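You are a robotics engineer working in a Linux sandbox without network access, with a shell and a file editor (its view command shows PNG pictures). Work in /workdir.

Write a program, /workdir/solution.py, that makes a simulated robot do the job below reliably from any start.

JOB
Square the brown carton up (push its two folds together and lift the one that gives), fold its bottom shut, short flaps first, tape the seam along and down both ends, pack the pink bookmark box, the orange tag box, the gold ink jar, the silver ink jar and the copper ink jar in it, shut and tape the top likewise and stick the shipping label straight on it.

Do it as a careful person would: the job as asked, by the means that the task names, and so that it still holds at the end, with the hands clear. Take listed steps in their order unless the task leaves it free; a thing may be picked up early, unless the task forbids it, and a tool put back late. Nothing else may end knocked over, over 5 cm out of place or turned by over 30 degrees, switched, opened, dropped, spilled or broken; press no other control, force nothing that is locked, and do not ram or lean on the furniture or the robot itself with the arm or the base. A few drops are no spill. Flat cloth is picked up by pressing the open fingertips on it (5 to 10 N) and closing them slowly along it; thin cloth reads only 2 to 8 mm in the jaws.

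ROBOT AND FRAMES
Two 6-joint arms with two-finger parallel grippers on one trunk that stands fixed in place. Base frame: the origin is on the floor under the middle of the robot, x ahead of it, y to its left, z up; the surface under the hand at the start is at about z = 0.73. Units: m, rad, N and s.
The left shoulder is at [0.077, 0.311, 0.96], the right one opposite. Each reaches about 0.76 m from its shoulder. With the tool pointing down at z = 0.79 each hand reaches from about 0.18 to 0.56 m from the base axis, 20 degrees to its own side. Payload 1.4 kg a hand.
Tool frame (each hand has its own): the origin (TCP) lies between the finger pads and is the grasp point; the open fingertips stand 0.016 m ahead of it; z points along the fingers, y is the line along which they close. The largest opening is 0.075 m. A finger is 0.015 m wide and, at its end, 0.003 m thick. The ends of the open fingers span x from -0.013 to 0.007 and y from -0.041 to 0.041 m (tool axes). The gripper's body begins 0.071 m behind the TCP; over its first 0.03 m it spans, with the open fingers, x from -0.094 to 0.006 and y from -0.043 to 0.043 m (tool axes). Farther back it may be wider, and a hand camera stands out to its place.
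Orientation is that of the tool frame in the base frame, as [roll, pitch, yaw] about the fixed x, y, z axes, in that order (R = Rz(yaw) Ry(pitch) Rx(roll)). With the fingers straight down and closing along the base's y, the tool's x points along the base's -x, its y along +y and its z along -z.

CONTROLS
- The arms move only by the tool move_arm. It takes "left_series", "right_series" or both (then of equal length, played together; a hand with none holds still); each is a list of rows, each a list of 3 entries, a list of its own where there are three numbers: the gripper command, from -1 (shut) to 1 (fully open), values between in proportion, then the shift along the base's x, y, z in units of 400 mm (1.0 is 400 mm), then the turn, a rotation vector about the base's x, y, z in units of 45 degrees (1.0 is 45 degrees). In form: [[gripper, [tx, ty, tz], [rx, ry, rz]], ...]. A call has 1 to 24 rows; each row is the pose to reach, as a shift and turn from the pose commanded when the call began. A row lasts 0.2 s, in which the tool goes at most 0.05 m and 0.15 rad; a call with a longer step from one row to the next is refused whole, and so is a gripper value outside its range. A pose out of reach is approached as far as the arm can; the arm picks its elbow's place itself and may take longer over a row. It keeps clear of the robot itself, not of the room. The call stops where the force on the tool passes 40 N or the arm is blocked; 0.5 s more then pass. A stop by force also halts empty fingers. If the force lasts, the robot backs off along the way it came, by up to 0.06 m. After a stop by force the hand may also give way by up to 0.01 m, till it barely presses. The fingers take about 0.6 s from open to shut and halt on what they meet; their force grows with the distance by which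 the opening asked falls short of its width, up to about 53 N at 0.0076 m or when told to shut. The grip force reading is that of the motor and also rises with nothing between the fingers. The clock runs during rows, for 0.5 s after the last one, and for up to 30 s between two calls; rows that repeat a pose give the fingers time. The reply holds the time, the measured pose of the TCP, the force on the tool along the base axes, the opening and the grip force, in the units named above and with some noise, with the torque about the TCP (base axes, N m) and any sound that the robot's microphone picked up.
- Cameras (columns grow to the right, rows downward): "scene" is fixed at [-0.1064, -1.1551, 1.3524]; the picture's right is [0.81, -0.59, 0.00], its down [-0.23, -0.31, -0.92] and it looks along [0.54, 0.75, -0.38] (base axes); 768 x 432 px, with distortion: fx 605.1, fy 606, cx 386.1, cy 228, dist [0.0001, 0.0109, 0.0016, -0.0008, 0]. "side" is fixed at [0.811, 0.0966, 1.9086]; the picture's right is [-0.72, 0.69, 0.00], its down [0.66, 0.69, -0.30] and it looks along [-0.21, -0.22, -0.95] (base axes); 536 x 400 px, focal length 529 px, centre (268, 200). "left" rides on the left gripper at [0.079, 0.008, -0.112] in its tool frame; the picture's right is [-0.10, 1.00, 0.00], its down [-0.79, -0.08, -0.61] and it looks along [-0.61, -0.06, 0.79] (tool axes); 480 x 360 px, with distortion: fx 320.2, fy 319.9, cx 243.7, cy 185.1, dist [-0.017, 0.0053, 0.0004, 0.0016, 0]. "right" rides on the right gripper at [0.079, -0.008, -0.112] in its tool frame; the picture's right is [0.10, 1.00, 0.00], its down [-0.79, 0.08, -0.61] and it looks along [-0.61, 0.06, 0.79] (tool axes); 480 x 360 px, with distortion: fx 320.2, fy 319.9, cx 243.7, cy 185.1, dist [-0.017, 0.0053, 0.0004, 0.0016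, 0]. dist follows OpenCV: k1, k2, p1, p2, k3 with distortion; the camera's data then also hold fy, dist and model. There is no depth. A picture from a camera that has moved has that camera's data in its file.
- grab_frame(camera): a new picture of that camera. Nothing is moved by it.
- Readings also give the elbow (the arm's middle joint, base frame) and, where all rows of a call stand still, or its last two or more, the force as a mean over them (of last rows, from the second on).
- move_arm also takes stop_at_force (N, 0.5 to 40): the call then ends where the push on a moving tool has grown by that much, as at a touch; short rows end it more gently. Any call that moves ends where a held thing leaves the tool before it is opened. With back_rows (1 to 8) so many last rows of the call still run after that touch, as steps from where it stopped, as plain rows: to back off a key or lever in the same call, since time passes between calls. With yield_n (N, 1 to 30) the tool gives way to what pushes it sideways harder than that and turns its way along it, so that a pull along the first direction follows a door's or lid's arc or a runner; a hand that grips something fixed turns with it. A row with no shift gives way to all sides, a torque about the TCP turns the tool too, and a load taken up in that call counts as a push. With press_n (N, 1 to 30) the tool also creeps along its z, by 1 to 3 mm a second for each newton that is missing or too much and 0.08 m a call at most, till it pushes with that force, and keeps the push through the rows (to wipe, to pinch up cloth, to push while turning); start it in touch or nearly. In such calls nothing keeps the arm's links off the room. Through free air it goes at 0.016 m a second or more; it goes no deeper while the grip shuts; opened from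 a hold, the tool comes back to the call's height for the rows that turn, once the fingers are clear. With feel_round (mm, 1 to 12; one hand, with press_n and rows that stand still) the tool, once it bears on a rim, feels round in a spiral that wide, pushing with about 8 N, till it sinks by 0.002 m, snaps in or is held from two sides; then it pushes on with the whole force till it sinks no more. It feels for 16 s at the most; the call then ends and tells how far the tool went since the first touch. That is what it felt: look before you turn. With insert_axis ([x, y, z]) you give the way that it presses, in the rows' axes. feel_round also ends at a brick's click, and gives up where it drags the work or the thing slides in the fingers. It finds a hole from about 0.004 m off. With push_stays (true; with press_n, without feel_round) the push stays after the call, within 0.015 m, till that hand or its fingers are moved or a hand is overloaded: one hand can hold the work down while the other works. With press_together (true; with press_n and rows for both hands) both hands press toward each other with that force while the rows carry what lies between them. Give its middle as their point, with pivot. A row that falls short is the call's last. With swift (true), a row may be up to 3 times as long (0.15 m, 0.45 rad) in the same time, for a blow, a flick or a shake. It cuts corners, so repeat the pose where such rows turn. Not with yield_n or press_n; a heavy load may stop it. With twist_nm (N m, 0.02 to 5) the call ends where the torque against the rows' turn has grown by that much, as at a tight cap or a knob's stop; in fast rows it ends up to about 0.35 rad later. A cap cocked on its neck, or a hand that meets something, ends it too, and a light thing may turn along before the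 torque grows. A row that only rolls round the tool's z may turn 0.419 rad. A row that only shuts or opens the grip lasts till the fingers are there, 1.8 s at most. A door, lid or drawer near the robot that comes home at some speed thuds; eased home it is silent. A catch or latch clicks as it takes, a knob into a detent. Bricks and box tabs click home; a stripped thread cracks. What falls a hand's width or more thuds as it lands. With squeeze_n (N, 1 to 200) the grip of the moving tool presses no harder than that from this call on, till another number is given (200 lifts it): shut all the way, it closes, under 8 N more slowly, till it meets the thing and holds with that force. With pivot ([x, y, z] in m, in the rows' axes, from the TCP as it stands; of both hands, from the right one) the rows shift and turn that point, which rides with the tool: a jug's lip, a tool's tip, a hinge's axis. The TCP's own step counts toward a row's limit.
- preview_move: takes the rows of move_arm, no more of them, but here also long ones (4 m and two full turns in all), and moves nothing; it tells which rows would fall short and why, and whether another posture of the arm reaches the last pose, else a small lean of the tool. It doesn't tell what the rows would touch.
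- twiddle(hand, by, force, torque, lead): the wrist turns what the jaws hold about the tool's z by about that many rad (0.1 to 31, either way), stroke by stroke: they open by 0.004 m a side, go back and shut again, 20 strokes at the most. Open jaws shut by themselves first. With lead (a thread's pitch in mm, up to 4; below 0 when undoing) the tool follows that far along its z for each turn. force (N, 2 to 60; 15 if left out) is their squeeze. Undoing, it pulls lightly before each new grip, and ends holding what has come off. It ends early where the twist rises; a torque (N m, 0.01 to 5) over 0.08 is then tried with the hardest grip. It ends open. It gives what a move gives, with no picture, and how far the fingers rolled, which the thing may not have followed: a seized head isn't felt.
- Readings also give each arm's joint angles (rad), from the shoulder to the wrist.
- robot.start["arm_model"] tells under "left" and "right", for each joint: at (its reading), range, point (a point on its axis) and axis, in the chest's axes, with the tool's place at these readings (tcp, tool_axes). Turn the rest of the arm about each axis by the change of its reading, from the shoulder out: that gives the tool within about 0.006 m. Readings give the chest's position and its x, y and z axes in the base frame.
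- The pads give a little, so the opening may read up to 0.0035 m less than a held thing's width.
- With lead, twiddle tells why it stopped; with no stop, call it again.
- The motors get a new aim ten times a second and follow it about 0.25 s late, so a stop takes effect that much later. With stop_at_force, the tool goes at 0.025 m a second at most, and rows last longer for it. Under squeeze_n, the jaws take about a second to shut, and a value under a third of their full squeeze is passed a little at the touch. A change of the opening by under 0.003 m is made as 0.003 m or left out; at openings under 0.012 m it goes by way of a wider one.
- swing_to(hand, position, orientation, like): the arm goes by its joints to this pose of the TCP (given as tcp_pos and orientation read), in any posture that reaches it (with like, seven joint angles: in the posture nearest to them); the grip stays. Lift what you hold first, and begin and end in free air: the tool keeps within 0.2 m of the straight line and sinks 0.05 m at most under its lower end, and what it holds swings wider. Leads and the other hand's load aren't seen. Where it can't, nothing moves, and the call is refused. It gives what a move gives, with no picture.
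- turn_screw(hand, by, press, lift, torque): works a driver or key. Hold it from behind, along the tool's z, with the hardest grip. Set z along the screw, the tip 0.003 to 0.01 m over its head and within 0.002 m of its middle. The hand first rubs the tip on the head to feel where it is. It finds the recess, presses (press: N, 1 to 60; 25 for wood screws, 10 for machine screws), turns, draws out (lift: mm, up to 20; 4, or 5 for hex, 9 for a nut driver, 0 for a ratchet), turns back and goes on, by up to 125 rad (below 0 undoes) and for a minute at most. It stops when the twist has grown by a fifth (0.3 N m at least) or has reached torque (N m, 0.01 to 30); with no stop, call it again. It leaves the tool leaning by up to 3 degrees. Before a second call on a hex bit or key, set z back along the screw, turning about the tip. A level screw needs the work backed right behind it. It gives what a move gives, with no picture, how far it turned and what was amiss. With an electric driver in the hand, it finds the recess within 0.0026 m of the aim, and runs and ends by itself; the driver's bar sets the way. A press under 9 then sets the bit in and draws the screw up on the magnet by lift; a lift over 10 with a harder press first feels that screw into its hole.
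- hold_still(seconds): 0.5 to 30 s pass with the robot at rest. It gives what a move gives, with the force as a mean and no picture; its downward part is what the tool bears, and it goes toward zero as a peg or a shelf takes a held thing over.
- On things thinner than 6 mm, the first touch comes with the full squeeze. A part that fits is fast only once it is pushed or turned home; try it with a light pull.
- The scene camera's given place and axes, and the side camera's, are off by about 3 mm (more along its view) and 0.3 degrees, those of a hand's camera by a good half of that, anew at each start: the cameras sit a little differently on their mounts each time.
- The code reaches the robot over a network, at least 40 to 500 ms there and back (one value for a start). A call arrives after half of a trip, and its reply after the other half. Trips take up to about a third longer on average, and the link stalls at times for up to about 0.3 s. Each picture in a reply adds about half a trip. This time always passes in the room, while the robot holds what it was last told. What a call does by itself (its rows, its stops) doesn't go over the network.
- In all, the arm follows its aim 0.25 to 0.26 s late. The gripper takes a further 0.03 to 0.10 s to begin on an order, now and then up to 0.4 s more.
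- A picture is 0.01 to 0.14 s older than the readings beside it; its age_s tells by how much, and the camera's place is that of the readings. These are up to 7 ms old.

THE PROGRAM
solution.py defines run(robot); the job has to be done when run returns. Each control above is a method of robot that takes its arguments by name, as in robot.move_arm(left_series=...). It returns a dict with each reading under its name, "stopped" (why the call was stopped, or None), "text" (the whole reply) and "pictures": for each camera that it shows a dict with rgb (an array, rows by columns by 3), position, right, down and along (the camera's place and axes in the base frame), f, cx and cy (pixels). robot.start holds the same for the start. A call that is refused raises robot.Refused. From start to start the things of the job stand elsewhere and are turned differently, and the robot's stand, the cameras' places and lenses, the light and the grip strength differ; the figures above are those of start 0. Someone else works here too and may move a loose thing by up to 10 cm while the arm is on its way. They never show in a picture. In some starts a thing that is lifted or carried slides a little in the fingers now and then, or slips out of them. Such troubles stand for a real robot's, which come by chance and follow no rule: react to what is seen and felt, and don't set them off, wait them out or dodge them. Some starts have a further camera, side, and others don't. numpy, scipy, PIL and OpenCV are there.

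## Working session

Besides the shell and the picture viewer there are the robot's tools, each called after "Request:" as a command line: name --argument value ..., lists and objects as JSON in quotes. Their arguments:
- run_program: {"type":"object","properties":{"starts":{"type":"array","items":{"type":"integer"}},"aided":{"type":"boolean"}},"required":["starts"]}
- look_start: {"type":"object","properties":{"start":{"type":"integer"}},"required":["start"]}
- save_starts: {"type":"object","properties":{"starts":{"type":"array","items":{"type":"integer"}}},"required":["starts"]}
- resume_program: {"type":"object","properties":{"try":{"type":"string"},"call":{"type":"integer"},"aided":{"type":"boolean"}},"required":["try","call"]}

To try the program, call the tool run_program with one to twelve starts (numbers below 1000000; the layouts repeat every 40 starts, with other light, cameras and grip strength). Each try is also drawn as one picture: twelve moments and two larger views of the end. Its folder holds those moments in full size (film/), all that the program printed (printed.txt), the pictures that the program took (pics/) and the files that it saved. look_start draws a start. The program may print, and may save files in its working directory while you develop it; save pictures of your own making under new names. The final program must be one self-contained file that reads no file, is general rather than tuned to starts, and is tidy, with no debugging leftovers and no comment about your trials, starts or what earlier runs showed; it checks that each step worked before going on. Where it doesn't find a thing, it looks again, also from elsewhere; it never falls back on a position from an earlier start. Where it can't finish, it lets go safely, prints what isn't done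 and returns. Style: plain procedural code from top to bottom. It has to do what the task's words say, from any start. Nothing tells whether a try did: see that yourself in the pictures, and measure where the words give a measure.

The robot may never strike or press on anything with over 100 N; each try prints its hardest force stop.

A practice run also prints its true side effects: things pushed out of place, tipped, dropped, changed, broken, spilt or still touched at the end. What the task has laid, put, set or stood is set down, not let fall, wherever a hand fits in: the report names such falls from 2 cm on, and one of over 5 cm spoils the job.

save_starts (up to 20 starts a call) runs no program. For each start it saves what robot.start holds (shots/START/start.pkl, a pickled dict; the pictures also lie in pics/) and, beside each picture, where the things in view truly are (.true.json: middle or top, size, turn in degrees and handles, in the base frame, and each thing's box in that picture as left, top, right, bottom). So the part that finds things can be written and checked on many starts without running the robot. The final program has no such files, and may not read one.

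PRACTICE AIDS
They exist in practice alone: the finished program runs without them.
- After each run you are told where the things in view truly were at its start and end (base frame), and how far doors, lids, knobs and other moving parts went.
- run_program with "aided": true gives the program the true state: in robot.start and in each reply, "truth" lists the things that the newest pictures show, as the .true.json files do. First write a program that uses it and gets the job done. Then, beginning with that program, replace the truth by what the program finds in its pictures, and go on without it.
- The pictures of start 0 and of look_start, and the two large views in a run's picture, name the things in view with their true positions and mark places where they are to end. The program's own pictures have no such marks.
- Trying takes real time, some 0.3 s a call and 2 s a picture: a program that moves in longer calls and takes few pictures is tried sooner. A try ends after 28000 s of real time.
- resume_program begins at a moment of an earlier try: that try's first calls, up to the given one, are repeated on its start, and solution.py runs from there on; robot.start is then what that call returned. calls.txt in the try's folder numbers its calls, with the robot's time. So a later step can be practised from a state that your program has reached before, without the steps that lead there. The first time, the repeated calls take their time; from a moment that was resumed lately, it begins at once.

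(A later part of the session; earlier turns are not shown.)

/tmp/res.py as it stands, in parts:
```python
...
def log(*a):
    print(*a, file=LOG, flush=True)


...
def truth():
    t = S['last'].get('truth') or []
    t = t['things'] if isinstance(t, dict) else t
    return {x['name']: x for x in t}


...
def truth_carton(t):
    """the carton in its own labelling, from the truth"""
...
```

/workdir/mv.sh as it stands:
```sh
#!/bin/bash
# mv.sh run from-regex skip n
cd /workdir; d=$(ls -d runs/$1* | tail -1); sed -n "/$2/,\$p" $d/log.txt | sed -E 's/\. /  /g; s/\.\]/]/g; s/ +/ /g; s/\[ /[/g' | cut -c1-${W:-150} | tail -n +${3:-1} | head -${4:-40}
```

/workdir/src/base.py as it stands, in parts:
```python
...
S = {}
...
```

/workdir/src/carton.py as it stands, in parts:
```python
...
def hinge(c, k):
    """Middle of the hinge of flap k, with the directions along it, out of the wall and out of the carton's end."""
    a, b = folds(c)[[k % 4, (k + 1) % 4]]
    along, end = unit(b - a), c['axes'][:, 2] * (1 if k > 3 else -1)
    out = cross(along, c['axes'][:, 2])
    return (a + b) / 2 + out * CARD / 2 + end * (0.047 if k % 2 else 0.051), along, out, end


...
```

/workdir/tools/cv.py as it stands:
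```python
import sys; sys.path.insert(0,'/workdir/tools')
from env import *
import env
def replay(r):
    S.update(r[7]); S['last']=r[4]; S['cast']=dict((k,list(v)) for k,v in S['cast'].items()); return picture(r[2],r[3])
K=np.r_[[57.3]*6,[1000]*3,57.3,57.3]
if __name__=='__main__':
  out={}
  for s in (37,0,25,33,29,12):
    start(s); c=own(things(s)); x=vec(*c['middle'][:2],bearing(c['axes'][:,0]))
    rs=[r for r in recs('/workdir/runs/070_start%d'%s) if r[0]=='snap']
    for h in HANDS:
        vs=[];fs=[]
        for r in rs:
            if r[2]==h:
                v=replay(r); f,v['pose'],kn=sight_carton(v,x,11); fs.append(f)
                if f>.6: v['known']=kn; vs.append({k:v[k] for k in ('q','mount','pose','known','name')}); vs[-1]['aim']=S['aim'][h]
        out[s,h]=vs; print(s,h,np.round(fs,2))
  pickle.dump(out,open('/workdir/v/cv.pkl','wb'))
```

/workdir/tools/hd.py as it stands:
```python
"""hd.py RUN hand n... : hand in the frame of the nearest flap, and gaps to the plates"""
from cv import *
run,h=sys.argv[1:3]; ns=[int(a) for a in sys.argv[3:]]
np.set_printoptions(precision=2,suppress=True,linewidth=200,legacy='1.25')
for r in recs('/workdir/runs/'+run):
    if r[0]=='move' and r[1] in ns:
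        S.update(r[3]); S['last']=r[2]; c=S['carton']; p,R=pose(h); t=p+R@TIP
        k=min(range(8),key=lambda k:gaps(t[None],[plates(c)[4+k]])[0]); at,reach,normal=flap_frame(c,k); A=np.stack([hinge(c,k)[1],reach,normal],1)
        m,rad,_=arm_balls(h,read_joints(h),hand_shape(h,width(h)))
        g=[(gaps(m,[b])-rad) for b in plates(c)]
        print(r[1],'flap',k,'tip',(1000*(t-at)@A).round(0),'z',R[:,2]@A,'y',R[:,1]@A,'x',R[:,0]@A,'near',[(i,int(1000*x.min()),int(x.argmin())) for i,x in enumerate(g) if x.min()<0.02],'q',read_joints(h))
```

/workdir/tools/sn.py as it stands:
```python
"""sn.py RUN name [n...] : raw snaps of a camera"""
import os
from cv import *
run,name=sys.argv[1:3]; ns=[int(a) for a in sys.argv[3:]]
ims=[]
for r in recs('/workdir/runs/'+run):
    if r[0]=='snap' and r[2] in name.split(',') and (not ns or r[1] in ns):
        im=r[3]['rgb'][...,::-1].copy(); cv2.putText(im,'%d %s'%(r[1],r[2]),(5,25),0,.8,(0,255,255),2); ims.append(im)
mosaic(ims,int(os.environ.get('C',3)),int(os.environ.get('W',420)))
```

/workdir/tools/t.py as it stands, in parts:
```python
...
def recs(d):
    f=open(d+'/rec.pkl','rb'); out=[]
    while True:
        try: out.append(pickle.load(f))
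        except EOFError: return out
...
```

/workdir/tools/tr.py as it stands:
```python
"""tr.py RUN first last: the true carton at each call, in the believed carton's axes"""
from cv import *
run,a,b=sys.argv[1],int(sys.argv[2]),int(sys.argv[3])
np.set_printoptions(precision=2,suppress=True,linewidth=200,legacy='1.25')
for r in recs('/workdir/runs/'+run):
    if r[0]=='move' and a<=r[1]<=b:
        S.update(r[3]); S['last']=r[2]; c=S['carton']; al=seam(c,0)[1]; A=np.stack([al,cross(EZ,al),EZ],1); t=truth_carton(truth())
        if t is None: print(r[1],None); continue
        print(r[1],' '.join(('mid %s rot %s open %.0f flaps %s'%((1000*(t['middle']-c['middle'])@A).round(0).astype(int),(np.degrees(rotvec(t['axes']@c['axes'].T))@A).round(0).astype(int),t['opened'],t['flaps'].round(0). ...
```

```bash
cd /workdir && ./mv.sh 099_start213 "resumed" 1 22; cd tools; C=3 W=420 python3 sn.py 099_start213 right
```

```text
resumed 098_start213 105 227.5
 see #107 0 ['ri'] found 0.80 [429 -242 814] yaw 117 open 84 [3 1 1 -0 -5 -4 2 1] ERR [0 4 6] rot [0 0 0] open 1 flaps [0 0 0 -0 0 0 0 -0]
 #108 r [350 -408 805] e [-2 3 -3] F [-1 -1 2] w35.0/0 
 see #110 0 ['ri'] found 0.77 [428 -240 814] yaw 118 open 84 [3 1 0 -1 -4 -4 3 1] ERR [-1 6 6] rot [0 0 1] open 1 flaps [0 0 0 -0 0 0 0 -0]
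 #111 r [367 -401 804] e [0 2 -3] F [-0 -1 1] w35.0/0 
 see #113 0 ['ri'] found 0.73 [431 -239 814] yaw 119 open 84 [3 1 0 3 -4 -4 2 -1] ERR [2 7 6] rot [0 0 2] open 1 flaps [0 0 0 -0 0 0 0 -0]
 #114 r [383 -394 805] e [1 0 -1] F [-1 -1 2] w35.0/0 
 see #116 0 ['ri'] found 0.81 [428 -239 814] yaw 118 open 84 [3 1 0 -2 -5 -5 3 1] ERR [-1 7 6] rot [0 0 0] open 1 flaps [0 0 0 -0 0 0 0 -0]
 #117 r [400 -385 804] e [3 0 -1] F [-2 0 2] w35.0/0 
 see #119 0 ['ri'] found 0.76 [427 -242 814] yaw 119 open 84 [3 1 0 0 -5 -3 2 1] ERR [-3 4 6] rot [0 0 2] open 1 flaps [0 0 0 -0 0 0 0 -0]
 #120 r [402 -387 805] e [5 -2 0] F [-1 1 2] w3.1/24 
```

View /workdir/v/a.png

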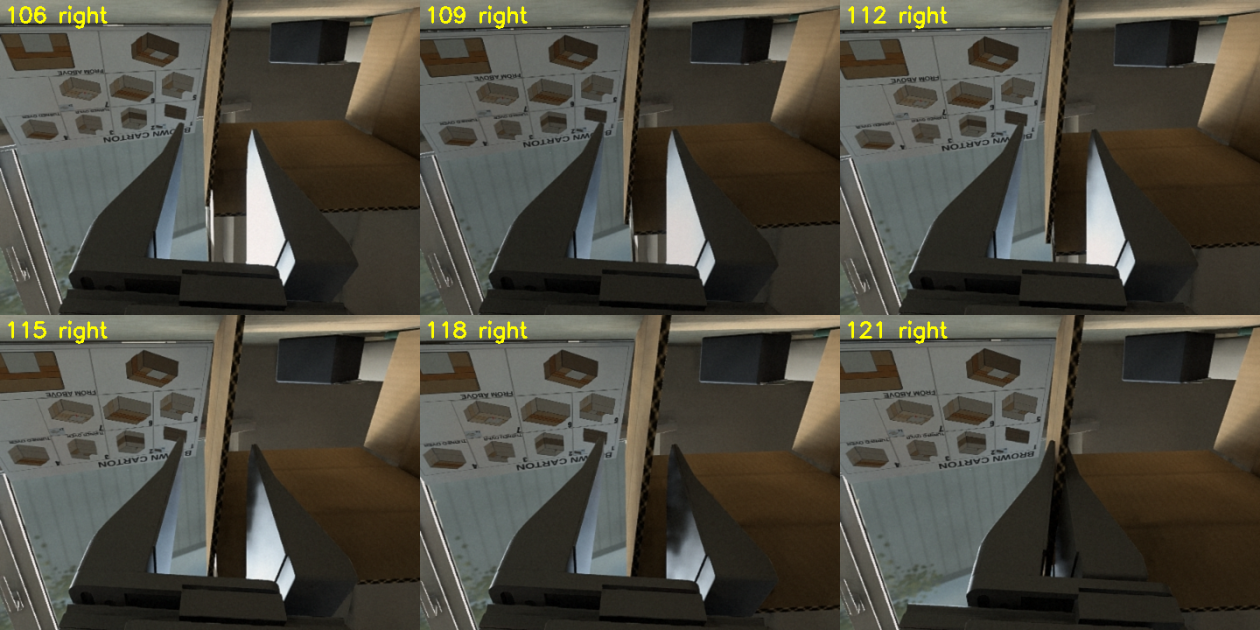

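```bash
cd /workdir && W=170 ./mv.sh 098_start206 "STEP shutting" 1 50; cat runs/098_start206/printed.txt | tail -12
```

```text
STEP shutting and taping the bottom 187 411.1
shift gun cost 0.4 [-0.93 0 -0.37]
travel right 0.003 [0.025 0.016]
 #188 r [435 -627 794] e [-4 -3 -4] F [-3 3 -0] w50.1/0 
 #189 r [440 -623 798] e [1 1 -0] F [0 0 -1] w50.1/0 
 fit gun [0.5249 -0.6051 -2.929 ] found 0.61 doubt 2.3 [('right', 443)] ERR -0 -4 -1
 #191 r [444 -624 761] e [1 2 3] F [-1 -0 1] w50.1/0 
 #192 r [446 -626 748] e [2 0 5] F [-0 -0 2] w50.1/0 
 #193 r [444 -626 744] e [1 0 1] F [-1 0 1] w50.1/0 
 #194 r [445 -625 743] e [1 1 0] F [0 -0 4] w21.8/52 
 #195 r [444 -625 774] e [1 1 -9] F [0 0 -6] w21.8/52 
travel right 0.003 [0.013 0.013]
 #196 r [480 -645 970] e [69 -11 187] F [0 1 -1] w0.0/36 stopped in row 7 (right hand): the held thing left the tool; the comma
 ! heard: thud
TROUBLE 196 the right arm was stopped on its way
 #197 r [480 -644 969] e [-1 1 -1] F [0 0 0] w0.0/36 
 #198 r [482 -646 1003] e [1 -1 4] F [-4 4 -2] w0.0/36 
 #199 l [384 360 987] e [-1 3 -3] F [2 1 1] w0.0/40 
 #200 l [384 361 1019] e [-1 4 -1] F [-2 0 -2] w0.0/40 
travel left 0.038 [0.068 0.068]
 #201 l [383 360 989] e [-2 3 -1] F [3 1 2] w0.0/40 
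travel right 0.015 [0.044 0.068]
 #202 r [357 -439 989] e [-2 0 -1] F [2 -2 1] w0.0/36 
STEP shutting and taping the bottom 202 437.8
shift gun cost 0.4 [-0.93 0 -0.37]
travel right 0.008 [0.068 0.038]
 #203 r [442 -627 798] e [-2 -1 0] F [-3 3 -1] w49.6/0 
 #204 r [446 -626 801] e [3 0 3] F [-4 4 1] w49.6/0 
 fit gun [0.5318 -0.598 0.5616] found 0.09 doubt 9.5 [('right', 452)] ERR -17 17 -27
 fit gun [0.5499 -0.6168 28.1057] found 0.79 doubt 2.1 [('right', 361)] ERR 1 -2 0
 fit gun [0.5509 -0.6172 28.2288] found 0.80 doubt 2.1 [('right', 396)] ERR 2 -2 0
 fit gun [0.5747 -0.6066 28.2845] found 0.50 doubt 3.3 [('right', 247)] ERR 26 9 0
travel right 0.003 [0.038 0.024]
TROUBLE 205 a pose is out of the right arm's reach
 #206 r [447 -626 801] e [3 0 3] F [-3 3 0] w64.7/0 
 #207 r [444 -623 818] e [-0 3 -10] F [-1 1 -2] w64.7/0 
 #208 l [384 360 989] e [-1 3 -1] F [2 0 1] w0.0/40 
 #209 l [385 360 1018] e [0 3 -2] F [-2 0 -2] w0.0/40 
travel left 0.038 [0.068 0.068]
 #210 l [384 360 989] e [-1 3 -1] F [4 0 2] w0.0/40 
travel right 0.009 [0.038 0.068]
 #211 r [359 -440 990] e [-0 -1 0] F [2 -1 1] w64.7/0 
STEP shutting and taping the bottom 211 452.9
shift gun cost inf [-1 0 0]
travel right -0.002 [0.068 0.004]
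TROUBLE 211 a pose is out of the right arm's reach
 #212 r [357 -439 988] e [-2 0 -2] F [2 -1 1] w74.5/0 
 #213 r [360 -440 1017] e [1 -1 -3] F [-3 1 -2] w74.5/0 
 #214 l [384 360 989] e [-0 3 -1] F [2 1 2] w0.0/40 
 #215 l [385 361 1020] e [0 3 -0] F [-2 -0 -1] w0.0/41 
While standing it on its top: the fingers missed the flap.
While standing it on its top: the fingers missed the flap.
While shutting and taping the bottom: the right arm was stopped on its way.
While shutting and taping the bottom: a pose is out of the right arm's reach.
While shutting and taping the bottom: a pose is out of the right arm's reach.
Not done: shutting and taping the bottom; turning the carton over; packing the pink bookmark box; packing the orange tag box; packing the gold ink jar; packing the silver ink jar; packing the copper ink jar; shutting and taping the top; taking the label; laying the label on; rubbing the label on; putting the tape gun back.
```

```bash
cd /workdir && W=170 ./mv.sh 098_start212 "STEP shutting" 1 200 | sed -n '/^tuck/,$p' | head -64
```

```text
tuck 3 cost 3.7 [0 0 0 0 0 0 2 4 1 0 0 0 1 0]
travel right 0.003 [0.016 0.025]
 #164 r [356 -119 1012] e [-7 10 -2] F [1 0 1] w40.0/0 
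 #165 r [362 -126 1013] e [-1 2 -1] F [2 1 2] w40.0/0 
 #166 r [366 -120 961] e [-4 2 -1] F [0 -0 2] w40.0/0 
 #167 r [367 -120 959] e [-2 3 -3] F [1 -0 3] w2.9/35 
 #168 r [403 -154 935] e [0 2 -1] F [-2 1 3] w2.9/35 
 held lag 2
 #169 r [397 -156 929] e [-1 3 -1] F [-4 2 4] w12.2/1 
 #170 r [390 -151 925] e [-10 10 1] F [2 -1 4] w19.4/3 
 #171 r [399 -160 924] e [-1 1 0] F [-4 2 5] w19.4/2 
 #172 r [394 -156 921] e [-8 6 4] F [3 -1 5] w27.7/3 
 #173 r [399 -161 920] e [-2 1 2] F [-4 2 5] w27.7/2 
 #174 r [395 -157 917] e [-7 7 5] F [1 -0 5] w35.3/2 
 #175 r [398 -159 916] e [-5 4 5] F [-5 2 6] w35.3/2 
 #176 r [404 -163 915] e [2 1 4] F [-5 2 6] w35.3/3 
 #177 r [400 -154 906] e [-2 9 12] F [-1 0 9] w35.3/4 
 #178 r [402 -155 905] e [-0 8 10] F [-1 1 17] w36.0/6 
 #179 r [402 -156 904] e [0 7 10] F [-2 2 18] w36.0/7 
 #180 r [408 -150 904] e [10 9 25] F [-1 -2 19] w36.4/8 
 #181 r [411 -152 898] e [13 7 19] F [-2 -2 27] w36.4/9 
 #182 r [410 -151 896] e [12 8 17] F [-3 -1 29] w36.7/10 
TROUBLE 182 the flap does not fold
 #183 r [428 -163 888] e [14 5 11] F [-2 -2 26] w53.3/10 
 #184 r [416 -180 981] e [1 -12 -23] F [-0 -1 -2] w51.8/0 
 #185 l [386 363 988] e [1 5 -2] F [1 1 2] w0.0/38 
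 #186 l [389 363 1018] e [4 6 -2] F [-2 -0 -2] w0.0/39 
travel left 0.038 [0.068 0.068]
 #187 l [385 363 989] e [0 5 -1] F [3 0 1] w0.0/39 
travel right 0.017 [0.052 0.068]
 #188 r [350 -435 983] e [-9 5 -7] F [1 1 2] w51.8/0 
STEP shutting and taping the bottom 188 391.5
aim left 0.0 [0.23 -0.77 -0.59] 0.44
travel left 0.033 [0.068 0.063]
 #189 l [374 10 1043] e [1 -0 2] F [-3 3 -3] w0.0/38 
 see #191 0 ['sc', 'le'] found 0.72 [474 -239 857] yaw -47 open 85 [-2 -1 -0 4 -0 -1 2 2] ERR [-7 -5 1] rot [0 -0 -0] open 1 flaps [0 -0 -2 26 1 -0 2 -0]
travel left 0.034 [0.063 0.068]
 #192 l [387 361 990] e [2 4 -0] F [2 0 2] w0.0/38 
round cost 0.0 [0]
travel right 0.003 [0.068 0.025]
 #193 r [562 -302 1009] e [-7 7 -5] F [-4 0 -1] w34.6/0 
 #194 r [571 -307 1019] e [1 2 5] F [-4 2 -2] w34.6/0 
 #195 r [580 -293 954] e [-2 4 1] F [0 -1 1] w34.6/0 
 #196 r [581 -294 954] e [-0 3 1] F [-2 0 2] w2.9/19 
 #197 r [550 -249 963] e [-4 6 -8] F [4 -1 0] w2.9/19 
 #198 r [554 -249 954] e [0 6 4] F [0 -0 4] w2.9/19 
 #199 r [550 -249 948] e [-4 6 -2] F [0 -1 2] w34.9/0 
 #200 r [540 -259 1012] e [-3 8 -2] F [0 0 -2] w34.9/0 
aim left 0.0 [0.23 -0.77 -0.59] 0.44
travel left 0.033 [0.068 0.063]
 #201 l [376 16 1043] e [1 1 2] F [-2 3 -4] w0.0/39 
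 see #203 0 ['sc', 'le'] found 0.74 [444 -195 857] yaw -44 open 85 [-1 -1 1 5 3 4 4 1] ERR [-6 -7 1] rot [0 0 0] open 1 flaps [0 -1 -1 26 2 -0 2 -0]
travel left 0.034 [0.063 0.068]
 #204 l [386 360 989] e [1 3 -1] F [3 0 2] w0.0/38 
tuck 3 cost 4.8 [0 0 0 0 0 0 2 5 1 0 0 0 1 0]
travel right 0.002 [0.026 0.025]
 #205 r [363 -118 1015] e [-3 9 1] F [3 0 1] w40.0/0 
 #206 r [365 -126 1012] e [-1 1 -1] F [3 2 2] w40.0/0 
 #207 r [365 -117 959] e [-5 1 -3] F [-0 -1 2] w40.0/0 
 #208 r [365 -116 959] e [-4 2 -3] F [0 -1 0] w0.0/11 
TROUBLE 208 the fingers missed the flap
 #209 r [365 -116 958] e [-5 2 -3] F [-0 0 1] w0.0/11 
 #210 r [369 -114 1018] e [-1 4 0] F [-2 -1 -2] w0.0/12 
 #211 l [386 361 989] e [1 3 -1] F [2 0 1] w0.0/38 
```

```bash
cd /workdir/tools; python3 tr.py 098_start212 164 184 | cut -c1-110; python3 hd.py 098_start212 right 166 168 171 173 176 177 179 | cut -c1-170; cd ..; grep -B1 -A16 "^tuck" runs/098_start200/log.txt | head -20 | cut -c1-110
```

```text
164 mid [ 0 7 -1] rot [0 0 1] open 81 flaps [0 0 1 1 1 0 0 0]  rx [-0.1 -0.8 -0.6] lx [-0.5 -0.7 -0.4]
165 mid [ 0 7 -1] rot [0 0 1] open 81 flaps [0 0 1 1 1 0 0 0]  rx [-0.1 -0.8 -0.6] lx [-0.5 -0.7 -0.4]
166 mid [ 0 7 -1] rot [0 0 1] open 81 flaps [0 0 1 1 1 0 0 0]  rx [-0.1 -0.8 -0.6] lx [-0.5 -0.7 -0.4]
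167 mid [-3 7 -1] rot [0 0 0] open 81 flaps [0 0 1 0 1 0 0 0]  rx [-0.1 -0.8 -0.6] lx [-0.5 -0.7 -0.4]
168 mid [ 0 17 1] rot [ 0 -1 3] open 86 flaps [ 0 0 -2 55 1 0 0 0]  rx [-0.5 -0.8 -0.3] lx [-0.5 -0.7 -0.4]
169 mid [ 5 17 -1] rot [0 0 3] open 86 flaps [ 0 0 -2 53 1 0 0 0]  rx [-0.5 -0.8 -0.3] lx [-0.5 -0.7 -0.4]
170 mid [ 5 16 -1] rot [0 0 3] open 86 flaps [ 0 0 -2 51 1 0 0 0]  rx [-0.4 -0.8 -0.4] lx [-0.5 -0.7 -0.4]
171 mid [17 18 -1] rot [0 0 3] open 86 flaps [ 0 0 -2 50 1 0 0 0]  rx [-0.4 -0.8 -0.4] lx [-0.5 -0.7 -0.4]
172 mid [17 17 -1] rot [0 0 3] open 85 flaps [ 0 0 -2 48 1 0 1 0]  rx [-0.4 -0.8 -0.4] lx [-0.5 -0.7 -0.4]
173 mid [24 18 -1] rot [0 0 3] open 85 flaps [ 0 0 -2 48 1 0 1 0]  rx [-0.4 -0.8 -0.4] lx [-0.5 -0.7 -0.4]
174 mid [24 18 -1] rot [0 0 3] open 85 flaps [ 0 0 -2 47 1 0 1 0]  rx [-0.3 -0.8 -0.5] lx [-0.5 -0.7 -0.4]
175 mid [25 19 -1] rot [0 0 3] open 85 flaps [ 0 0 -2 47 1 0 1 0]  rx [-0.3 -0.8 -0.5] lx [-0.5 -0.7 -0.4]
176 mid [33 21 -1] rot [0 0 3] open 85 flaps [ 0 0 -2 47 1 0 0 0]  rx [-0.3 -0.8 -0.5] lx [-0.5 -0.7 -0.4]
177 mid [38 22 -1] rot [0 0 3] open 85 flaps [ 0 0 -2 37 2 0 0 0]  rx [-0.2 -0.8 -0.6] lx [-0.5 -0.7 -0.4]
178 mid [38 23 -1] rot [0 0 3] open 85 flaps [ 0 0 -2 38 2 0 -1 0]  rx [-0.2 -0.8 -0.6] lx [-0.5 -0.7 -0.4]
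179 mid [38 23 -1] rot [0 0 3] open 85 flaps [ 0 0 -1 38 2 0 -1 0]  rx [-0.2 -0.8 -0.6] lx [-0.5 -0.7 -0.4]
180 mid [42 24 0] rot [ 0 -1 -1] open 84 flaps [ 0 0 -2 37 4 0 -7 0]  rx [-0.1 -0.8 -0.6] lx [-0.5 -0.7 -0.4]
181 mid [44 26 -1] rot [ 0 0 -1] open 84 flaps [ 0 0 -2 37 5 0 -9 0]  rx [-0.1 -0.8 -0.6] lx [-0.5 -0.7 -0.4]
182 mid [44 27 -1] rot [ 0 0 -1] open 84 flaps [ 0 0 -2 37 6 0 -10 0]  rx [-0.1 -0.8 -0.6] lx [-0.5 -0.7 -0.4]
183 mid [44 28 -1] rot [ 0 0 -2] open 84 flaps [ 0 0 -3 46 7 0 -10 0]  rx [-0.1 -0.8 -0.6] lx [-0.5 -0.7 -0.4]
184 mid [47 8 -1] rot [0 0 0] open 84 flaps [ 0 0 -2 26 1 0 2 0]  rx [-0.1 -0.9 -0.5] lx [-0.5 -0.7 -0.4]
166 flap 3 tip [ 3. 56.  4.] z [ 0.57 -0.82  0.  ] y [-0.  0.  1.] x [-0.82 -0.57  0.  ] near [(7, 18, 0)] q [ 0.49 -0.1   2.    0.63  0.1  -0.03]
168 flap 3 tip [ 13.  31. -45.] z [ 0.48 -0.48  0.73] y [-0.08  0.81  0.58] x [-0.87 -0.34  0.36] near [(5, 17, 86), (6, 9, 83)] q [-0.02  0.54  1.56  1.13  1.1  -0.44]
171 flap 3 tip [ 13.  16. -57.] z [ 0.48 -0.56  0.67] y [-0.09  0.73  0.68] x [-0.87 -0.39  0.3 ] near [(6, 8, 82)] q [-0.01  0.51  1.6   1.04  1.   -0.45]
173 flap 3 tip [ 14.  11. -61.] z [ 0.5  -0.64  0.59] y [-0.11  0.62  0.77] x [-0.86 -0.45  0.24] near [(6, 9, 78)] q [ 0.01  0.43  1.68  0.92  0.9  -0.42]
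176 flap 0 tip [-51.   1. -69.] z [-0.39 -0.7   0.6 ] y [-0.88  0.48 -0.01] x [-0.28 -0.53 -0.8 ] near [(6, 10, 78)] q [ 0.05  0.34  1.77  0.77  0.77 -0.4 ]
177 flap 3 tip [ 19.  -0. -61.] z [ 0.55 -0.75  0.38] y [-0.16  0.35  0.92] x [-0.82 -0.56  0.08] near [(6, 10, 82)] q [ 0.11  0.25  1.89  0.63  0.67 -0.37]
179 flap 3 tip [ 20.  -2. -63.] z [ 0.55 -0.75  0.37] y [-0.15  0.35  0.93] x [-0.82 -0.57  0.08] near [(6, 9, 82)] q [ 0.11  0.25  1.89  0.62  0.66 -0.37]
  #163 l [387. 358. 991.] e [2. 1. 1.] F [3. 1. 2.] w0.0/38 
tuck 3 cost 5.5 [0. 0. 0. 0. 0. 0. 2. 5. 4. 3. 2. 4. 4. 0.]
travel right 0.003 [0.016 0.025]
  #164 r [ 367. -122. 1009.] e [-4.  1. -5.] F [ 2. -0.  1.] w39.8/0 
  #165 r [ 371. -126. 1011.] e [-0. -2. -3.] F [-3. -1. -2.] w39.8/0 
  #166 r [ 379. -121.  962.] e [ 0. -3. -1.] F [ 1. -1.  2.] w39.8/0 
  #167 r [ 380. -120.  962.] e [ 1. -3. -0.] F [0. 0. 4.] w2.7/40 
  #168 r [ 416. -152.  936.] e [ 6. -5.  1.] F [-3.  1.  4.] w2.7/40 
   held lag 8
  #169 r [ 410. -153.  929.] e [ 4. -4. -1.] F [-5.  2.  4.] w13.1/2 
  #170 r [ 405. -148.  929.] e [-1.  1. -1.] F [-0.  0.  4.] w13.0/1 
  #171 r [ 403. -147.  925.] e [-6.  5.  1.] F [ 2. -2.  6.] w19.4/2 
  #172 r [ 404. -149.  924.] e [-4.  2.  0.] F [3. 1. 5.] w19.5/3 
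  #173 r [ 406. -150.  922.] e [-3.  1. -2.] F [ 2. -0.  5.] w19.4/3 
  #174 r [ 405. -150.  922.] e [-4.  3.  4.] F [ 2. -1.  4.] w27.8/2 
  #175 r [ 407. -152.  918.] e [-2.  2.  0.] F [-5. -0.  5.] w27.8/2 
  #176 r [ 408. -152.  914.] e [-3.  2.  3.] F [1. 0. 5.] w35.2/2 
  #177 r [ 410. -154.  911.] e [-1.  0. -1.] F [-4.  0.  5.] w35.2/2 
--
MARK creased 200
```

```bash
cd /workdir/tools; cat > tk.py <<'E'
"""tk.py RUNS : for each tuck the true slide of the carton (out of the flap's wall) and the flap angle per call"""
from cv import *
import re,glob
for d in sorted(sum([glob.glob('/workdir/runs/%s*'%a) for a in sys.argv[1:]],[])):
    L=open(d+'/log.txt').read().split('\n'); T=[]
    for i,l in enumerate(L):
        if l.startswith('tuck'):
            k=int(l.split()[1]); ns=[]
            for m in L[i+1:]:
                if m.startswith(('  see','TROUBLE','MARK','tuck')): break
                g=re.match(r'  #(\d+)',m)
                if g: ns.append(int(g[1]))
            if k%2 or 'L' in os.environ: T.append((k,ns))
    R={r[1]:r for r in recs(d) if r[0]=='move'}
    for k,ns in T:
        out=[];c0=None
        for n in ns:
            r=R[n]; S.update(r[3]); S['last']=r[2]; t=truth_carton(truth())
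            if t is None: continue
            c=S['carton']; kk=max(range(8),key=lambda j:-np.linalg.norm(hinge(t,j)[0]-hinge(c,k)[0]))
            if c0 is None: c0=hinge(t,kk)
            if t['flaps'][kk]>30 or out: out.append('%d/%d'%(t['flaps'][kk],-1000*(hinge(t,kk)[0]-c0[0])@c0[2]))
        out=[o for i,o in enumerate(out) if i==0 or o!=out[i-1]]
        print(d[-3:],k,ns[0],' '.join(out[:12]))
E
sed -i '2a import os' tk.py; python3 tk.py 098
```

```text
200 3 164 54/6 57/6 56/6 57/6 60/7 61/7 66/8 72/8 76/9 100/11 119/11 121/11
200 1 201 56/7 57/7 62/8 66/8 71/9 77/9 88/10 96/9
200 5 631 55/0 53/0 58/0 62/0 76/0 86/0 87/0 84/0 95/0 96/0 108/0 113/0
200 7 669 56/1 61/1 66/1 74/1 78/1 87/1 95/1
201 3 193 55/-1 56/-1 62/0 70/0 69/0 72/0 79/0 101/0 112/0 113/0 68/-3 63/-3
201 1 228 55/11 55/10 56/11 62/12 67/13 74/14 86/14 93/14
204 3 178 55/5 56/5 57/5 62/5 65/5 70/5 76/6 100/6 121/6 64/5 61/6
204 1 210 55/12 56/12 57/12 62/12 62/13 69/13 76/13 86/13 95/13
209 3 166 55/3 56/3 61/3 66/3 64/6 67/7 74/7 98/7 119/7 65/6 61/6
209 1 198 56/7 60/8 63/8 68/8 76/8 86/8 95/8
209 5 677 56/1 57/0 57/1 64/0 75/1 78/0 81/0 101/0 111/0 112/1 113/0 71/0
209 7 713 56/5 57/5 58/5 56/5 63/6 64/6 68/6 74/6 78/6 87/6 94/6
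211 3 163 55/6 62/6 72/6 81/6 103/6 115/6 116/5 118/5 69/4 69/5
211 1 194 56/5 58/5 62/5 63/6 76/6 79/7 92/7 98/7
212 3 164 55/-1 53/4 51/4 49/15 47/16 47/22 46/22 46/23 47/30 37/35 36/38 36/39
212 3 205 
212 3 219 
214 3 164 54/3 56/3 63/4 66/3 79/4 80/4 102/4 113/3 114/3 116/3 69/2
214 1 198 56/2 57/2 61/2 65/2 69/2 80/2 89/3 97/3
214 5 620 56/3 55/3 59/3 63/3 77/3 88/3 91/3 87/3 100/3 109/3 110/3 112/3
214 7 656 57/0 62/0 67/0 72/0 81/0 88/0 96/0
```

```bash
cd /workdir && W=130 ./mv.sh 098_start201 "MARK shut" 1 140 | grep -vE "^travel .* 0\.|^aim" | cut -c1-125 | head -120
```

```text
MARK shut 300
 #301 r [411 -640 799] e [-3 -6 1] F [-3 4 -0] w50.4/0 
 #302 r [417 -633 798] e [3 1 -0] F [1 -2 1] w50.4/0 
 fit gun [0.4551 -0.5577 45.5336] found 0.87 doubt 1.8 [('right', 1176)] ERR 4 -1 -0
 #304 r [420 -630 762] e [3 2 4] F [0 -0 2] w50.4/0 
 #305 r [420 -630 749] e [3 3 6] F [-1 -1 2] w50.4/0 
 #306 r [414 -628 740] e [-3 4 -3] F [-2 6 0] w50.4/0 
 #307 r [414 -629 741] e [-3 3 -2] F [-2 5 1] w22.0/60 
 #308 r [415 -628 773] e [-2 5 -10] F [-1 0 -6] w22.0/59 
 #309 r [499 -327 937] e [-55 -28 22] F [5 -2 -1] w22.0/59 
 #310 r [557 -298 916] e [3 0 1] F [-0 -0 -2] w22.0/59 
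 #311 r [546 -290 851] e [3 -2 2] F [-1 1 -3] w22.0/60 
 #312 r [545 -287 850] e [2 1 1] F [-5 2 -5] w22.0/59 
 #313 r [531 -274 848] e [3 0 -3] F [5 -2 -3] w22.0/59 
 #314 r [524 -268 853] e [3 -1 -6] F [7 -7 -3] w22.0/59 
 ! heard: rip
 off 4 [3 1 -6]
 #315 r [521 -268 870] e [-0 -0 -4] F [4 -4 -7] w22.0/59 
 ! heard: rip
 off 19 [0 -0 -4]
 #316 r [522 -268 883] e [0 -0 -3] F [4 -4 -7] w22.0/59 
 off 31 [0 -0 -3]
 #317 r [524 -268 890] e [2 -0 -2] F [5 -5 -6] w22.0/59 
 ! heard: rip
 edge -18 past -20 sunk -2 False
 #318 r [524 -268 890] e [2 -0 -6] F [3 -4 -6] w22.0/58 
 edge -13 past -20 sunk -2 False
 #319 r [524 -268 898] e [2 -0 -4] F [2 -3 -7] w22.0/59 
 edge -9 past -13 sunk -2 False
 #320 r [521 -268 908] e [-1 -0 3] F [-1 0 -6] w22.0/59 
 edge -4 past -2 sunk 0 True
 #321 r [518 -266 912] e [-3 2 2] F [-2 0 -5] w22.0/59 
 edge 0 past 2 sunk 4 True
 #322 r [515 -261 916] e [-6 6 2] F [-3 0 -6] w22.0/59 
 edge 5 past 6 sunk 9 True
 #323 r [497 -250 921] e [-25 18 2] F [-5 2 -7] w22.0/59 
 edge 9 past 11 sunk 30 True
 #324 r [490 -242 915] e [-18 12 -6] F [3 -2 3] w22.0/59 
 off 7 [-22 -3 -6]
 #325 r [484 -239 914] e [-17 9 -4] F [3 -2 6] w22.0/59 
 off 16 [-18 -5 -4]
 #326 r [479 -233 915] e [-9 2 -2] F [1 -2 7] w22.0/59 
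 off 35 [-8 -5 -2]
 #327 r [459 -213 916] e [-4 -2 -1] F [2 -1 6] w22.0/60 
 ! heard: snap, rip
 off 70 [-1 -4 -1]
 #328 r [428 -183 916] e [-4 -2 -1] F [2 -0 6] w22.0/59 
 ! heard: rip
 off 113 [-1 -4 -1]
 #329 l [377 -123 934] e [-1 -4 -6] F [0 0 -1] w49.3/0 
bear left cost 1.9
 #330 l [434 -113 952] e [-2 -3 2] F [-5 2 -1] w0.0/3 
 #331 l [437 -110 953] e [1 0 2] F [-7 3 -2] w0.0/3 
 #332 l [435 -107 926] e [-2 2 6] F [2 -0 1] w0.0/3 
 #333 l [436 -105 909] e [-1 4 -6] F [-2 0 12] w0.0/2 
MARK steady 334
 #335 r [407 -164 917] e [-2 -4 1] F [1 0 6] w22.0/59 
 ! heard: rip
 off 143 [1 -4 1]
 #336 r [389 -145 918] e [1 -6 1] F [1 -1 5] w22.0/59 
 ! heard: rip
 off 173 [5 -4 1]
 #337 r [374 -130 921] e [4 -8 4] F [0 0 5] w22.0/59 
 ! heard: rip
 off 198 [8 -3 4]
 #338 r [368 -125 924] e [5 -9 6] F [2 -1 -0] w22.0/59 
 ! heard: rip
 edge -18 past -28 sunk -6 False
 #339 r [365 -123 924] e [4 -10 5] F [1 -2 -1] w22.0/58 
 edge -13 past -24 sunk -5 False
 #340 r [361 -119 923] e [4 -10 5] F [1 -3 -1] w22.0/58 
 edge -9 past -19 sunk -5 False
 #341 r [358 -117 923] e [4 -11 5] F [0 -2 -1] w22.0/59 
 edge -4 past -15 sunk -5 False
 #342 r [355 -113 923] e [4 -9 5] F [1 -3 -1] w22.0/59 
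 edge 0 past -10 sunk -5 False
 #343 r [340 -102 906] e [-8 -2 -12] F [1 -2 -5] w22.0/59 
 edge 5 past 8 sunk 12 True
 #344 r [346 -112 900] e [2 -15 3] F [-2 2 -3] w22.0/59 
 near 0.009 [11 -9 3] F [-3 -0 -3]
 #345 r [346 -112 894] e [1 -14 3] F [-2 3 -2] w22.0/59 
 ! heard: rip
 near 0.015 [11 -9 3] F [-4 0 -2]
 #346 r [346 -111 886] e [2 -13 5] F [-2 3 -3] w22.0/59 
 ! heard: rip
 near 0.025 [11 -8 5] F [-3 1 -3]
 #347 r [346 -110 876] e [2 -13 6] F [-3 2 -2] w22.0/59 
 near 0.037 [10 -8 6] F [-4 -0 -2]
 #348 r [347 -111 862] e [2 -13 6] F [-4 3 -2] w22.0/59 
 ! heard: rip
 near 0.05 [11 -8 6] F [-4 -0 -2]
 #349 r [343 -100 857] e [1 -6 0] F [0 -4 -5] w22.0/59 
 #350 r [307 -64 870] e [-1 -1 -1] F [2 -3 -4] w22.0/58 
 #351 r [307 -65 873] e [-1 -2 -88] F [3 -1 -5] w22.0/59 
 ! right hand out of reach, approached as far as the arm can: row 1 (row 1: the arm would meet the robot's body; short by 0.0
 #352 l [437 -106 927] e [0 4 -18] F [-2 1 -2] w0.0/3 
heard ripsnap, ripripripripripripripriprip
 #353 l [384 362 991] e [-1 5 1] F [3 -0 2] w0.0/3 
 #354 r [547 -291 1203] e [136 343 420] F [-4 0 -9] w22.0/59 
 ! heard: snap
 #355 r [409 -636 795] e [-2 -2 12] F [-2 5 -4] w22.0/59 
 #356 r [410 -638 769] e [-1 -3 14] F [1 -0 -3] w22.0/59 
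 #357 r [405 -636 748] e [-6 -2 5] F [-0 1 -0] w22.0/59 
 #358 r [407 -634 750] e [-4 -0 7] F [-1 1 1] w49.7/0 
 #359 r [408 -633 810] e [-3 1 12] F [0 0 -1] w49.7/0 
TROUBLE 359 the tape tore
 #360 r [408 -633 811] e [-3 2 13] F [-1 1 -1] w64.8/0 
 #361 r [407 -630 832] e [-4 5 4] F [-0 1 -1] w64.8/0 
 #362 l [382 362 990] e [-3 5 -0] F [2 1 1] w0.0/3 
 #363 l [385 362 1020] e [0 5 -0] F [-3 -1 -2] w0.0/2 
 #364 l [383 362 988] e [-2 5 -2] F [4 0 1] w0.0/2 
 #365 r [358 -438 1002] e [-1 1 12] F [2 -1 2] w64.8/0 
STEP shutting and taping the bottom 365 764.3
 #366 l [345 41 1025] e [-2 1 -4] F [2 -2 2] w0.0/3 
 see #368 0 ['sc', 'le'] found 0.76 [435 -180 857] yaw -41 open 89 [92 84 116 92 4 1 2 2] ERR [1 -2 1] rot [-0 -0 -1] open 1 
 #369 l [383 355 988] e [-2 -2 -2] F [-3 -0 -2] w0.0/2 
 #370 l [347 40 1028] e [-4 -0 -1] F [2 -1 2] w0.0/2 
 see #372 0 ['sc', 'le'] found 0.79 [436 -179 857] yaw -41 open 89 [92 84 116 92 3 1 2 1] ERR [1 -1 1] rot [-0 -0 -1] open 1 
 #373 l [384 358 987] e [-0 1 -3] F [-2 -0 -2] w0.0/3 
slide cost 5.3 [0.4357 -0.1791 0.8573] -41 -> [0.445 -0.2 0.8573] -44 [0.445 -0.2 -44.4397] [-0.1135 -0 -0 ]
```

```bash
cd /workdir && cat > tools/ed.sh <<'E'
for d in $(ls -d /workdir/runs/$1*); do python3 - $d <<'P'
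import sys,re
L=open(sys.argv[1]+'/log.txt').read().split('\n'); o=None
for i,l in enumerate(L):
    s=l.strip()
    if s.startswith('off 4 '): o=[sys.argv[1][-3:]]
    if o is None: continue
    if s.startswith('! heard'): o.append('S' if 'snap' in s else 'r')
    if s.startswith('edge'): w=s.split(); o.append('%s/%s%s'%(w[3],w[5],'*' if w[6]=='True' else ''))
    if s.startswith('off'): w=re.findall(r'-?\d+',s); o.append('[%s:%s]'%(w[0],w[1]) if int(w[0]) in(7,16,35) else '[%s]'%w[0])
    if s.startswith('off 70') or s.startswith('TROUBLE'): print(' '.join(o[:1]+o[o.index('[31]') if '[31]' in o else 1:])); o=None
P
done
E
bash tools/ed.sh 09[5-8]; W=130 ./mv.sh 098_start201 "slide cost 5.3 .0.4357" 1 70 | grep -vE "^travel .* 0\.|^aim" | cut -c1-135 | tail -42
```

```text
111 [4] r [19] r [13] r [22] [28] [33] [38] r [42] [46] S [10] r [16:8] [35:9] r [70]
111 [4] r [19] r [13] r [22] r [28] [33] [38] [42] S [10] [16:4] [35:5] r [70]
123 [4] r [19] [13] r [22] [28] [33] r [38] [42] [46] r [10] [16:4] [35:4] r [70]
130 [4] r [19] r [13] r [22] [28] [33] [38] [42] [46] S [10] [16:3] [35:4] r [70]
130 [4] r [19] r [13] r [22] [28] [33] [38] r [42] S [10] [16:5] [35:6] r [70]
141 [4] r [19] [13] r [22] [28] [33] [38] [42] r [10] [16:1] r [35:2] r [70]
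141 [4] r [19] [13] r [22] [28] r [33] [38] [42] [46] r [10] [16:0] r [35:2] r [70]
111 [31] -27/2 -23/3 -17/3 r -8/4 4/2* 11/8* 17/35* r [7:-21] [16:-12] [35:3] r [70]
130 [31] -29/-2 r -23/-2 -21/-2 -12/-2 -9/-5* -0/-1* 8/9* 11/32* r [7:-22] r [16:-13] [35:2] r [70]
200 [31] -24/-2 -19/-3 -18/-3 -13/-3 -0/3* 4/5* 11/34* r [7:-16] [16:-6] [35:8] r [70]
200 [31] r -26/-3 -23/-3 -18/-3 -14/-3 r -1/0* -0/1* 7/10* 10/38* r [7:-22] [16:-12] r [35:5] r [70]
201 [31] r -20/-2 -20/-2 -13/-2 -2/0* 2/4* 6/9* 11/30* [7:-22] [16:-18] [35:-8] S [70]
204 [31] r -24/-3 -22/-3 -19/-3 -12/-3 -1/2* 2/4* 8/28* r [7:-20] [16:-13] r [35:-3] r [70]
209 [31] -26/-3 r -22/-3 -22/-3 -10/-3 -5/-5* 1/2* 8/25* r [7:-20] [16:-13] r [35:2] r [70]
209 [31] -24/-2 r -20/-2 -14/-2 -10/-6* -8/-6* -3/-5* 4/1* 8/4* 12/32* r [7:-24] [16:-16] [35:-2] r [70]
211 [31] -23/2 -17/2 r -15/3 -6/1* -1/1* 6/9* 12/20* r [7:-22] [16:-13] [35:2] r [70]
211 [31] r -30/-1 -19/-2 -18/-2 -14/-2 r -4/-4* 2/-4* 10/-2* r 19/8* r [7:-23] r [16:-15] [35:-1] r [70]
214 [31] -30/-1 -24/-2 -23/-2 r -17/-2 -10/-2 -8/-5* 3/0* 12/14* 16/33* r [7:-15] [16:-4] [35:8] r [70]
214 [31] r -24/-2 -20/-2 -18/-2 -15/-2 -10/-5* -1/-0* 2/1* 9/6* 10/34* r [7:-14] [16:-5] [35:4] r [70]
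```

```bash
cd /workdir && W=130 ./mv.sh 098_start201 "TROUBLE 359" 14 110 | grep -vE "^travel .* 0\.|^aim" | cut -c1-135 | grep -vE "^ #[0-9]+ l .*w0.0/[0-9] $" | head -70
```

```text
 see #368 0 ['sc', 'le'] found 0.76 [435 -180 857] yaw -41 open 89 [92 84 116 92 4 1 2 2] ERR [1 -2 1] rot [-0 -0 -1] open 1 flaps
 see #372 0 ['sc', 'le'] found 0.79 [436 -179 857] yaw -41 open 89 [92 84 116 92 3 1 2 1] ERR [1 -1 1] rot [-0 -0 -1] open 1 flaps
slide cost 5.3 [0.4357 -0.1791 0.8573] -41 -> [0.445 -0.2 0.8573] -44 [0.445 -0.2 -44.4397] [-0.1135 -0 -0 ]
 #376 r [536 -266 916] e [-5 5 10] F [-4 -0 0] w0.0/42 
 see #378 0 ['sc', 'le'] found 0.73 [436 -179 857] yaw -41 open 89 [92 84 116 92 4 1 2 -0] ERR [2 -1 1] rot [0 -0 -1] open 1 flaps
 #379 r [535 -263 894] e [-2 3 11] F [1 -1 1] w0.0/42 
 #380 r [535 -264 885] e [-2 2 2] F [0 1 2] w0.0/42 
 #381 r [536 -265 881] e [0 1 5] F [0 -0 1] w0.0/42 
 #382 r [535 -266 876] e [-1 -0 1] F [0 0 1] w0.0/42 
 #383 r [525 -257 870] e [5 -5 -5] F [5 -4 -1] w0.0/42 
 #384 r [523 -255 870] e [3 -3 -5] F [10 -8 -2] w0.0/42 
 span 2
 #385 r [524 -266 875] e [2 -5 -0] F [1 -2 -2] w0.0/42 
 span 2
 #386 r [527 -274 879] e [4 -4 4] F [2 -3 0] w0.0/42 
 span 2
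 #387 r [528 -283 878] e [3 -5 2] F [1 -3 0] w0.0/42 
 span 2
 #388 r [532 -290 884] e [-2 -2 6] F [-4 2 0] w0.0/42 
 #389 r [543 -298 914] e [-2 -0 9] F [-6 2 -0] w0.0/42 
 see #392 0 ['sc', 'le'] found 0.83 [445 -198 857] yaw -44 open 88 [92 84 116 92 2 1 2 1] ERR [2 -0 1] rot [0 0 -0] open 1 flaps [
 #394 l [386 -155 988] e [-5 -2 -1] F [-3 5 -3] w74.5/0 
 #395 l [390 -153 989] e [0 -0 -1] F [-4 4 -1] w74.5/0 
 #396 l [387 -150 957] e [-0 1 -1] F [1 -2 1] w74.5/0 
 press 0.048 [-1 0 -1]
 #397 l [388 -140 932] e [-3 6 -8] F [2 -3 0] w74.5/0 
 press 0.03 [-6 2 -8]
 #398 l [386 -133 906] e [-10 13 -22] F [-2 1 3] w67.7/0 
 press 0.018 [-12 2 -22]
 #399 l [392 -141 906] e [-9 11 -12] F [-4 5 4] w57.6/0 
 press 0.008 [-3 -0 -12]
 #400 l [395 -145 905] e [-7 9 -5] F [-3 1 12] w50.4/0 
 press 0 [2 -1 -5]
 #401 l [395 -145 905] e [-7 8 -5] F [-3 2 12] w50.4/0 
 press 0 [2 -0 -5]
 see #403 0 ['sc', 'ri'] found 0.83 [455 -211 857] yaw -44 open 88 [90 90 90 90 2 1 2 1] ERR [3 -2 1] rot [-0 -0 -0] open 1 flaps 
MARK shut 404
 #405 r [403 -630 808] e [-8 4 10] F [0 0 2] w50.4/0 
 #406 r [413 -637 803] e [2 -3 5] F [-1 -1 0] w50.4/0 
 fit gun [0.4514 -0.5701 44.3462] found 0.82 doubt 1.7 [('right', 1144)] ERR 4 -1 -1
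 #408 r [415 -645 764] e [4 -1 6] F [-2 5 1] w50.4/0 
 #409 r [414 -645 751] e [3 -1 8] F [-2 3 1] w50.4/0 
 #410 r [414 -648 746] e [2 -4 3] F [1 0 2] w50.4/0 
 #411 r [413 -647 746] e [1 -3 3] F [1 -2 5] w22.0/59 
 #412 r [414 -644 779] e [2 -0 -4] F [-0 -0 -6] w22.0/59 
 #413 r [567 -366 1023] e [-10 -36 108] F [-3 2 -4] w0.0/46 stopped in row 23 (right hand): the held thing left the tool; the comm
 ! heard: thud
 #414 l [395 -144 905] e [-7 8 -5] F [-2 -0 10] w50.4/0 
TROUBLE 414 the right arm was stopped on its way
 #415 r [594 -446 1190] e [0 -0 1] F [0 -1 1] w0.0/45 
 #416 r [595 -446 1214] e [1 0 -5] F [3 -2 3] w0.0/45 
 #417 l [398 -148 909] e [-7 7 -6] F [-1 1 10] w65.2/0 
 #418 l [403 -154 940] e [-2 1 -6] F [-0 2 -2] w65.5/0 
 #419 l [386 361 988] e [1 3 -2] F [3 1 1] w65.5/0 
 #420 r [359 -438 987] e [-0 2 -3] F [2 -2 2] w0.0/46 
STEP shutting and taping the bottom 420 878.0
 #421 l [367 12 1025] e [-3 4 -4] F [-2 2 -2] w0.0/46 
 see #423 0 ['sc', 'le'] found 0.81 [454 -201 857] yaw -45 open 88 [92 112 108 92 2 -0 1 1] ERR [2 -1 1] rot [0 -0 -0] open 0 flap
 #424 l [385 359 989] e [-0 1 -1] F [2 0 1] w0.0/45 
 #425 l [366 20 1023] e [-3 1 -6] F [-3 3 -2] w0.0/45 
 see #427 0 ['sc', 'le'] found 0.81 [454 -201 857] yaw -45 open 88 [92 112 108 92 3 -0 1 1] ERR [2 -0 1] rot [0 -0 -0] open 0 flap
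 #428 l [385 357 986] e [0 -0 -4] F [1 0 0] w0.0/45 
 #429 l [397 -153 986] e [-2 3 -3] F [-3 5 -2] w74.2/0 
 #430 l [400 -155 991] e [1 0 1] F [-4 5 -2] w74.2/0 
 #431 l [400 -158 993] e [1 -3 4] F [-2 5 -2] w74.2/0 
 #432 l [395 -152 956] e [-1 0 -2] F [3 -3 3] w74.2/0 
 press 0.048 [-1 -0 -2]
 #433 l [397 -143 928] e [-4 6 -12] F [2 -3 2] w74.2/0 
 press 0.03 [-7 1 -12]
 #434 l [396 -140 907] e [-11 9 -21] F [0 -1 4] w68.4/0 
```

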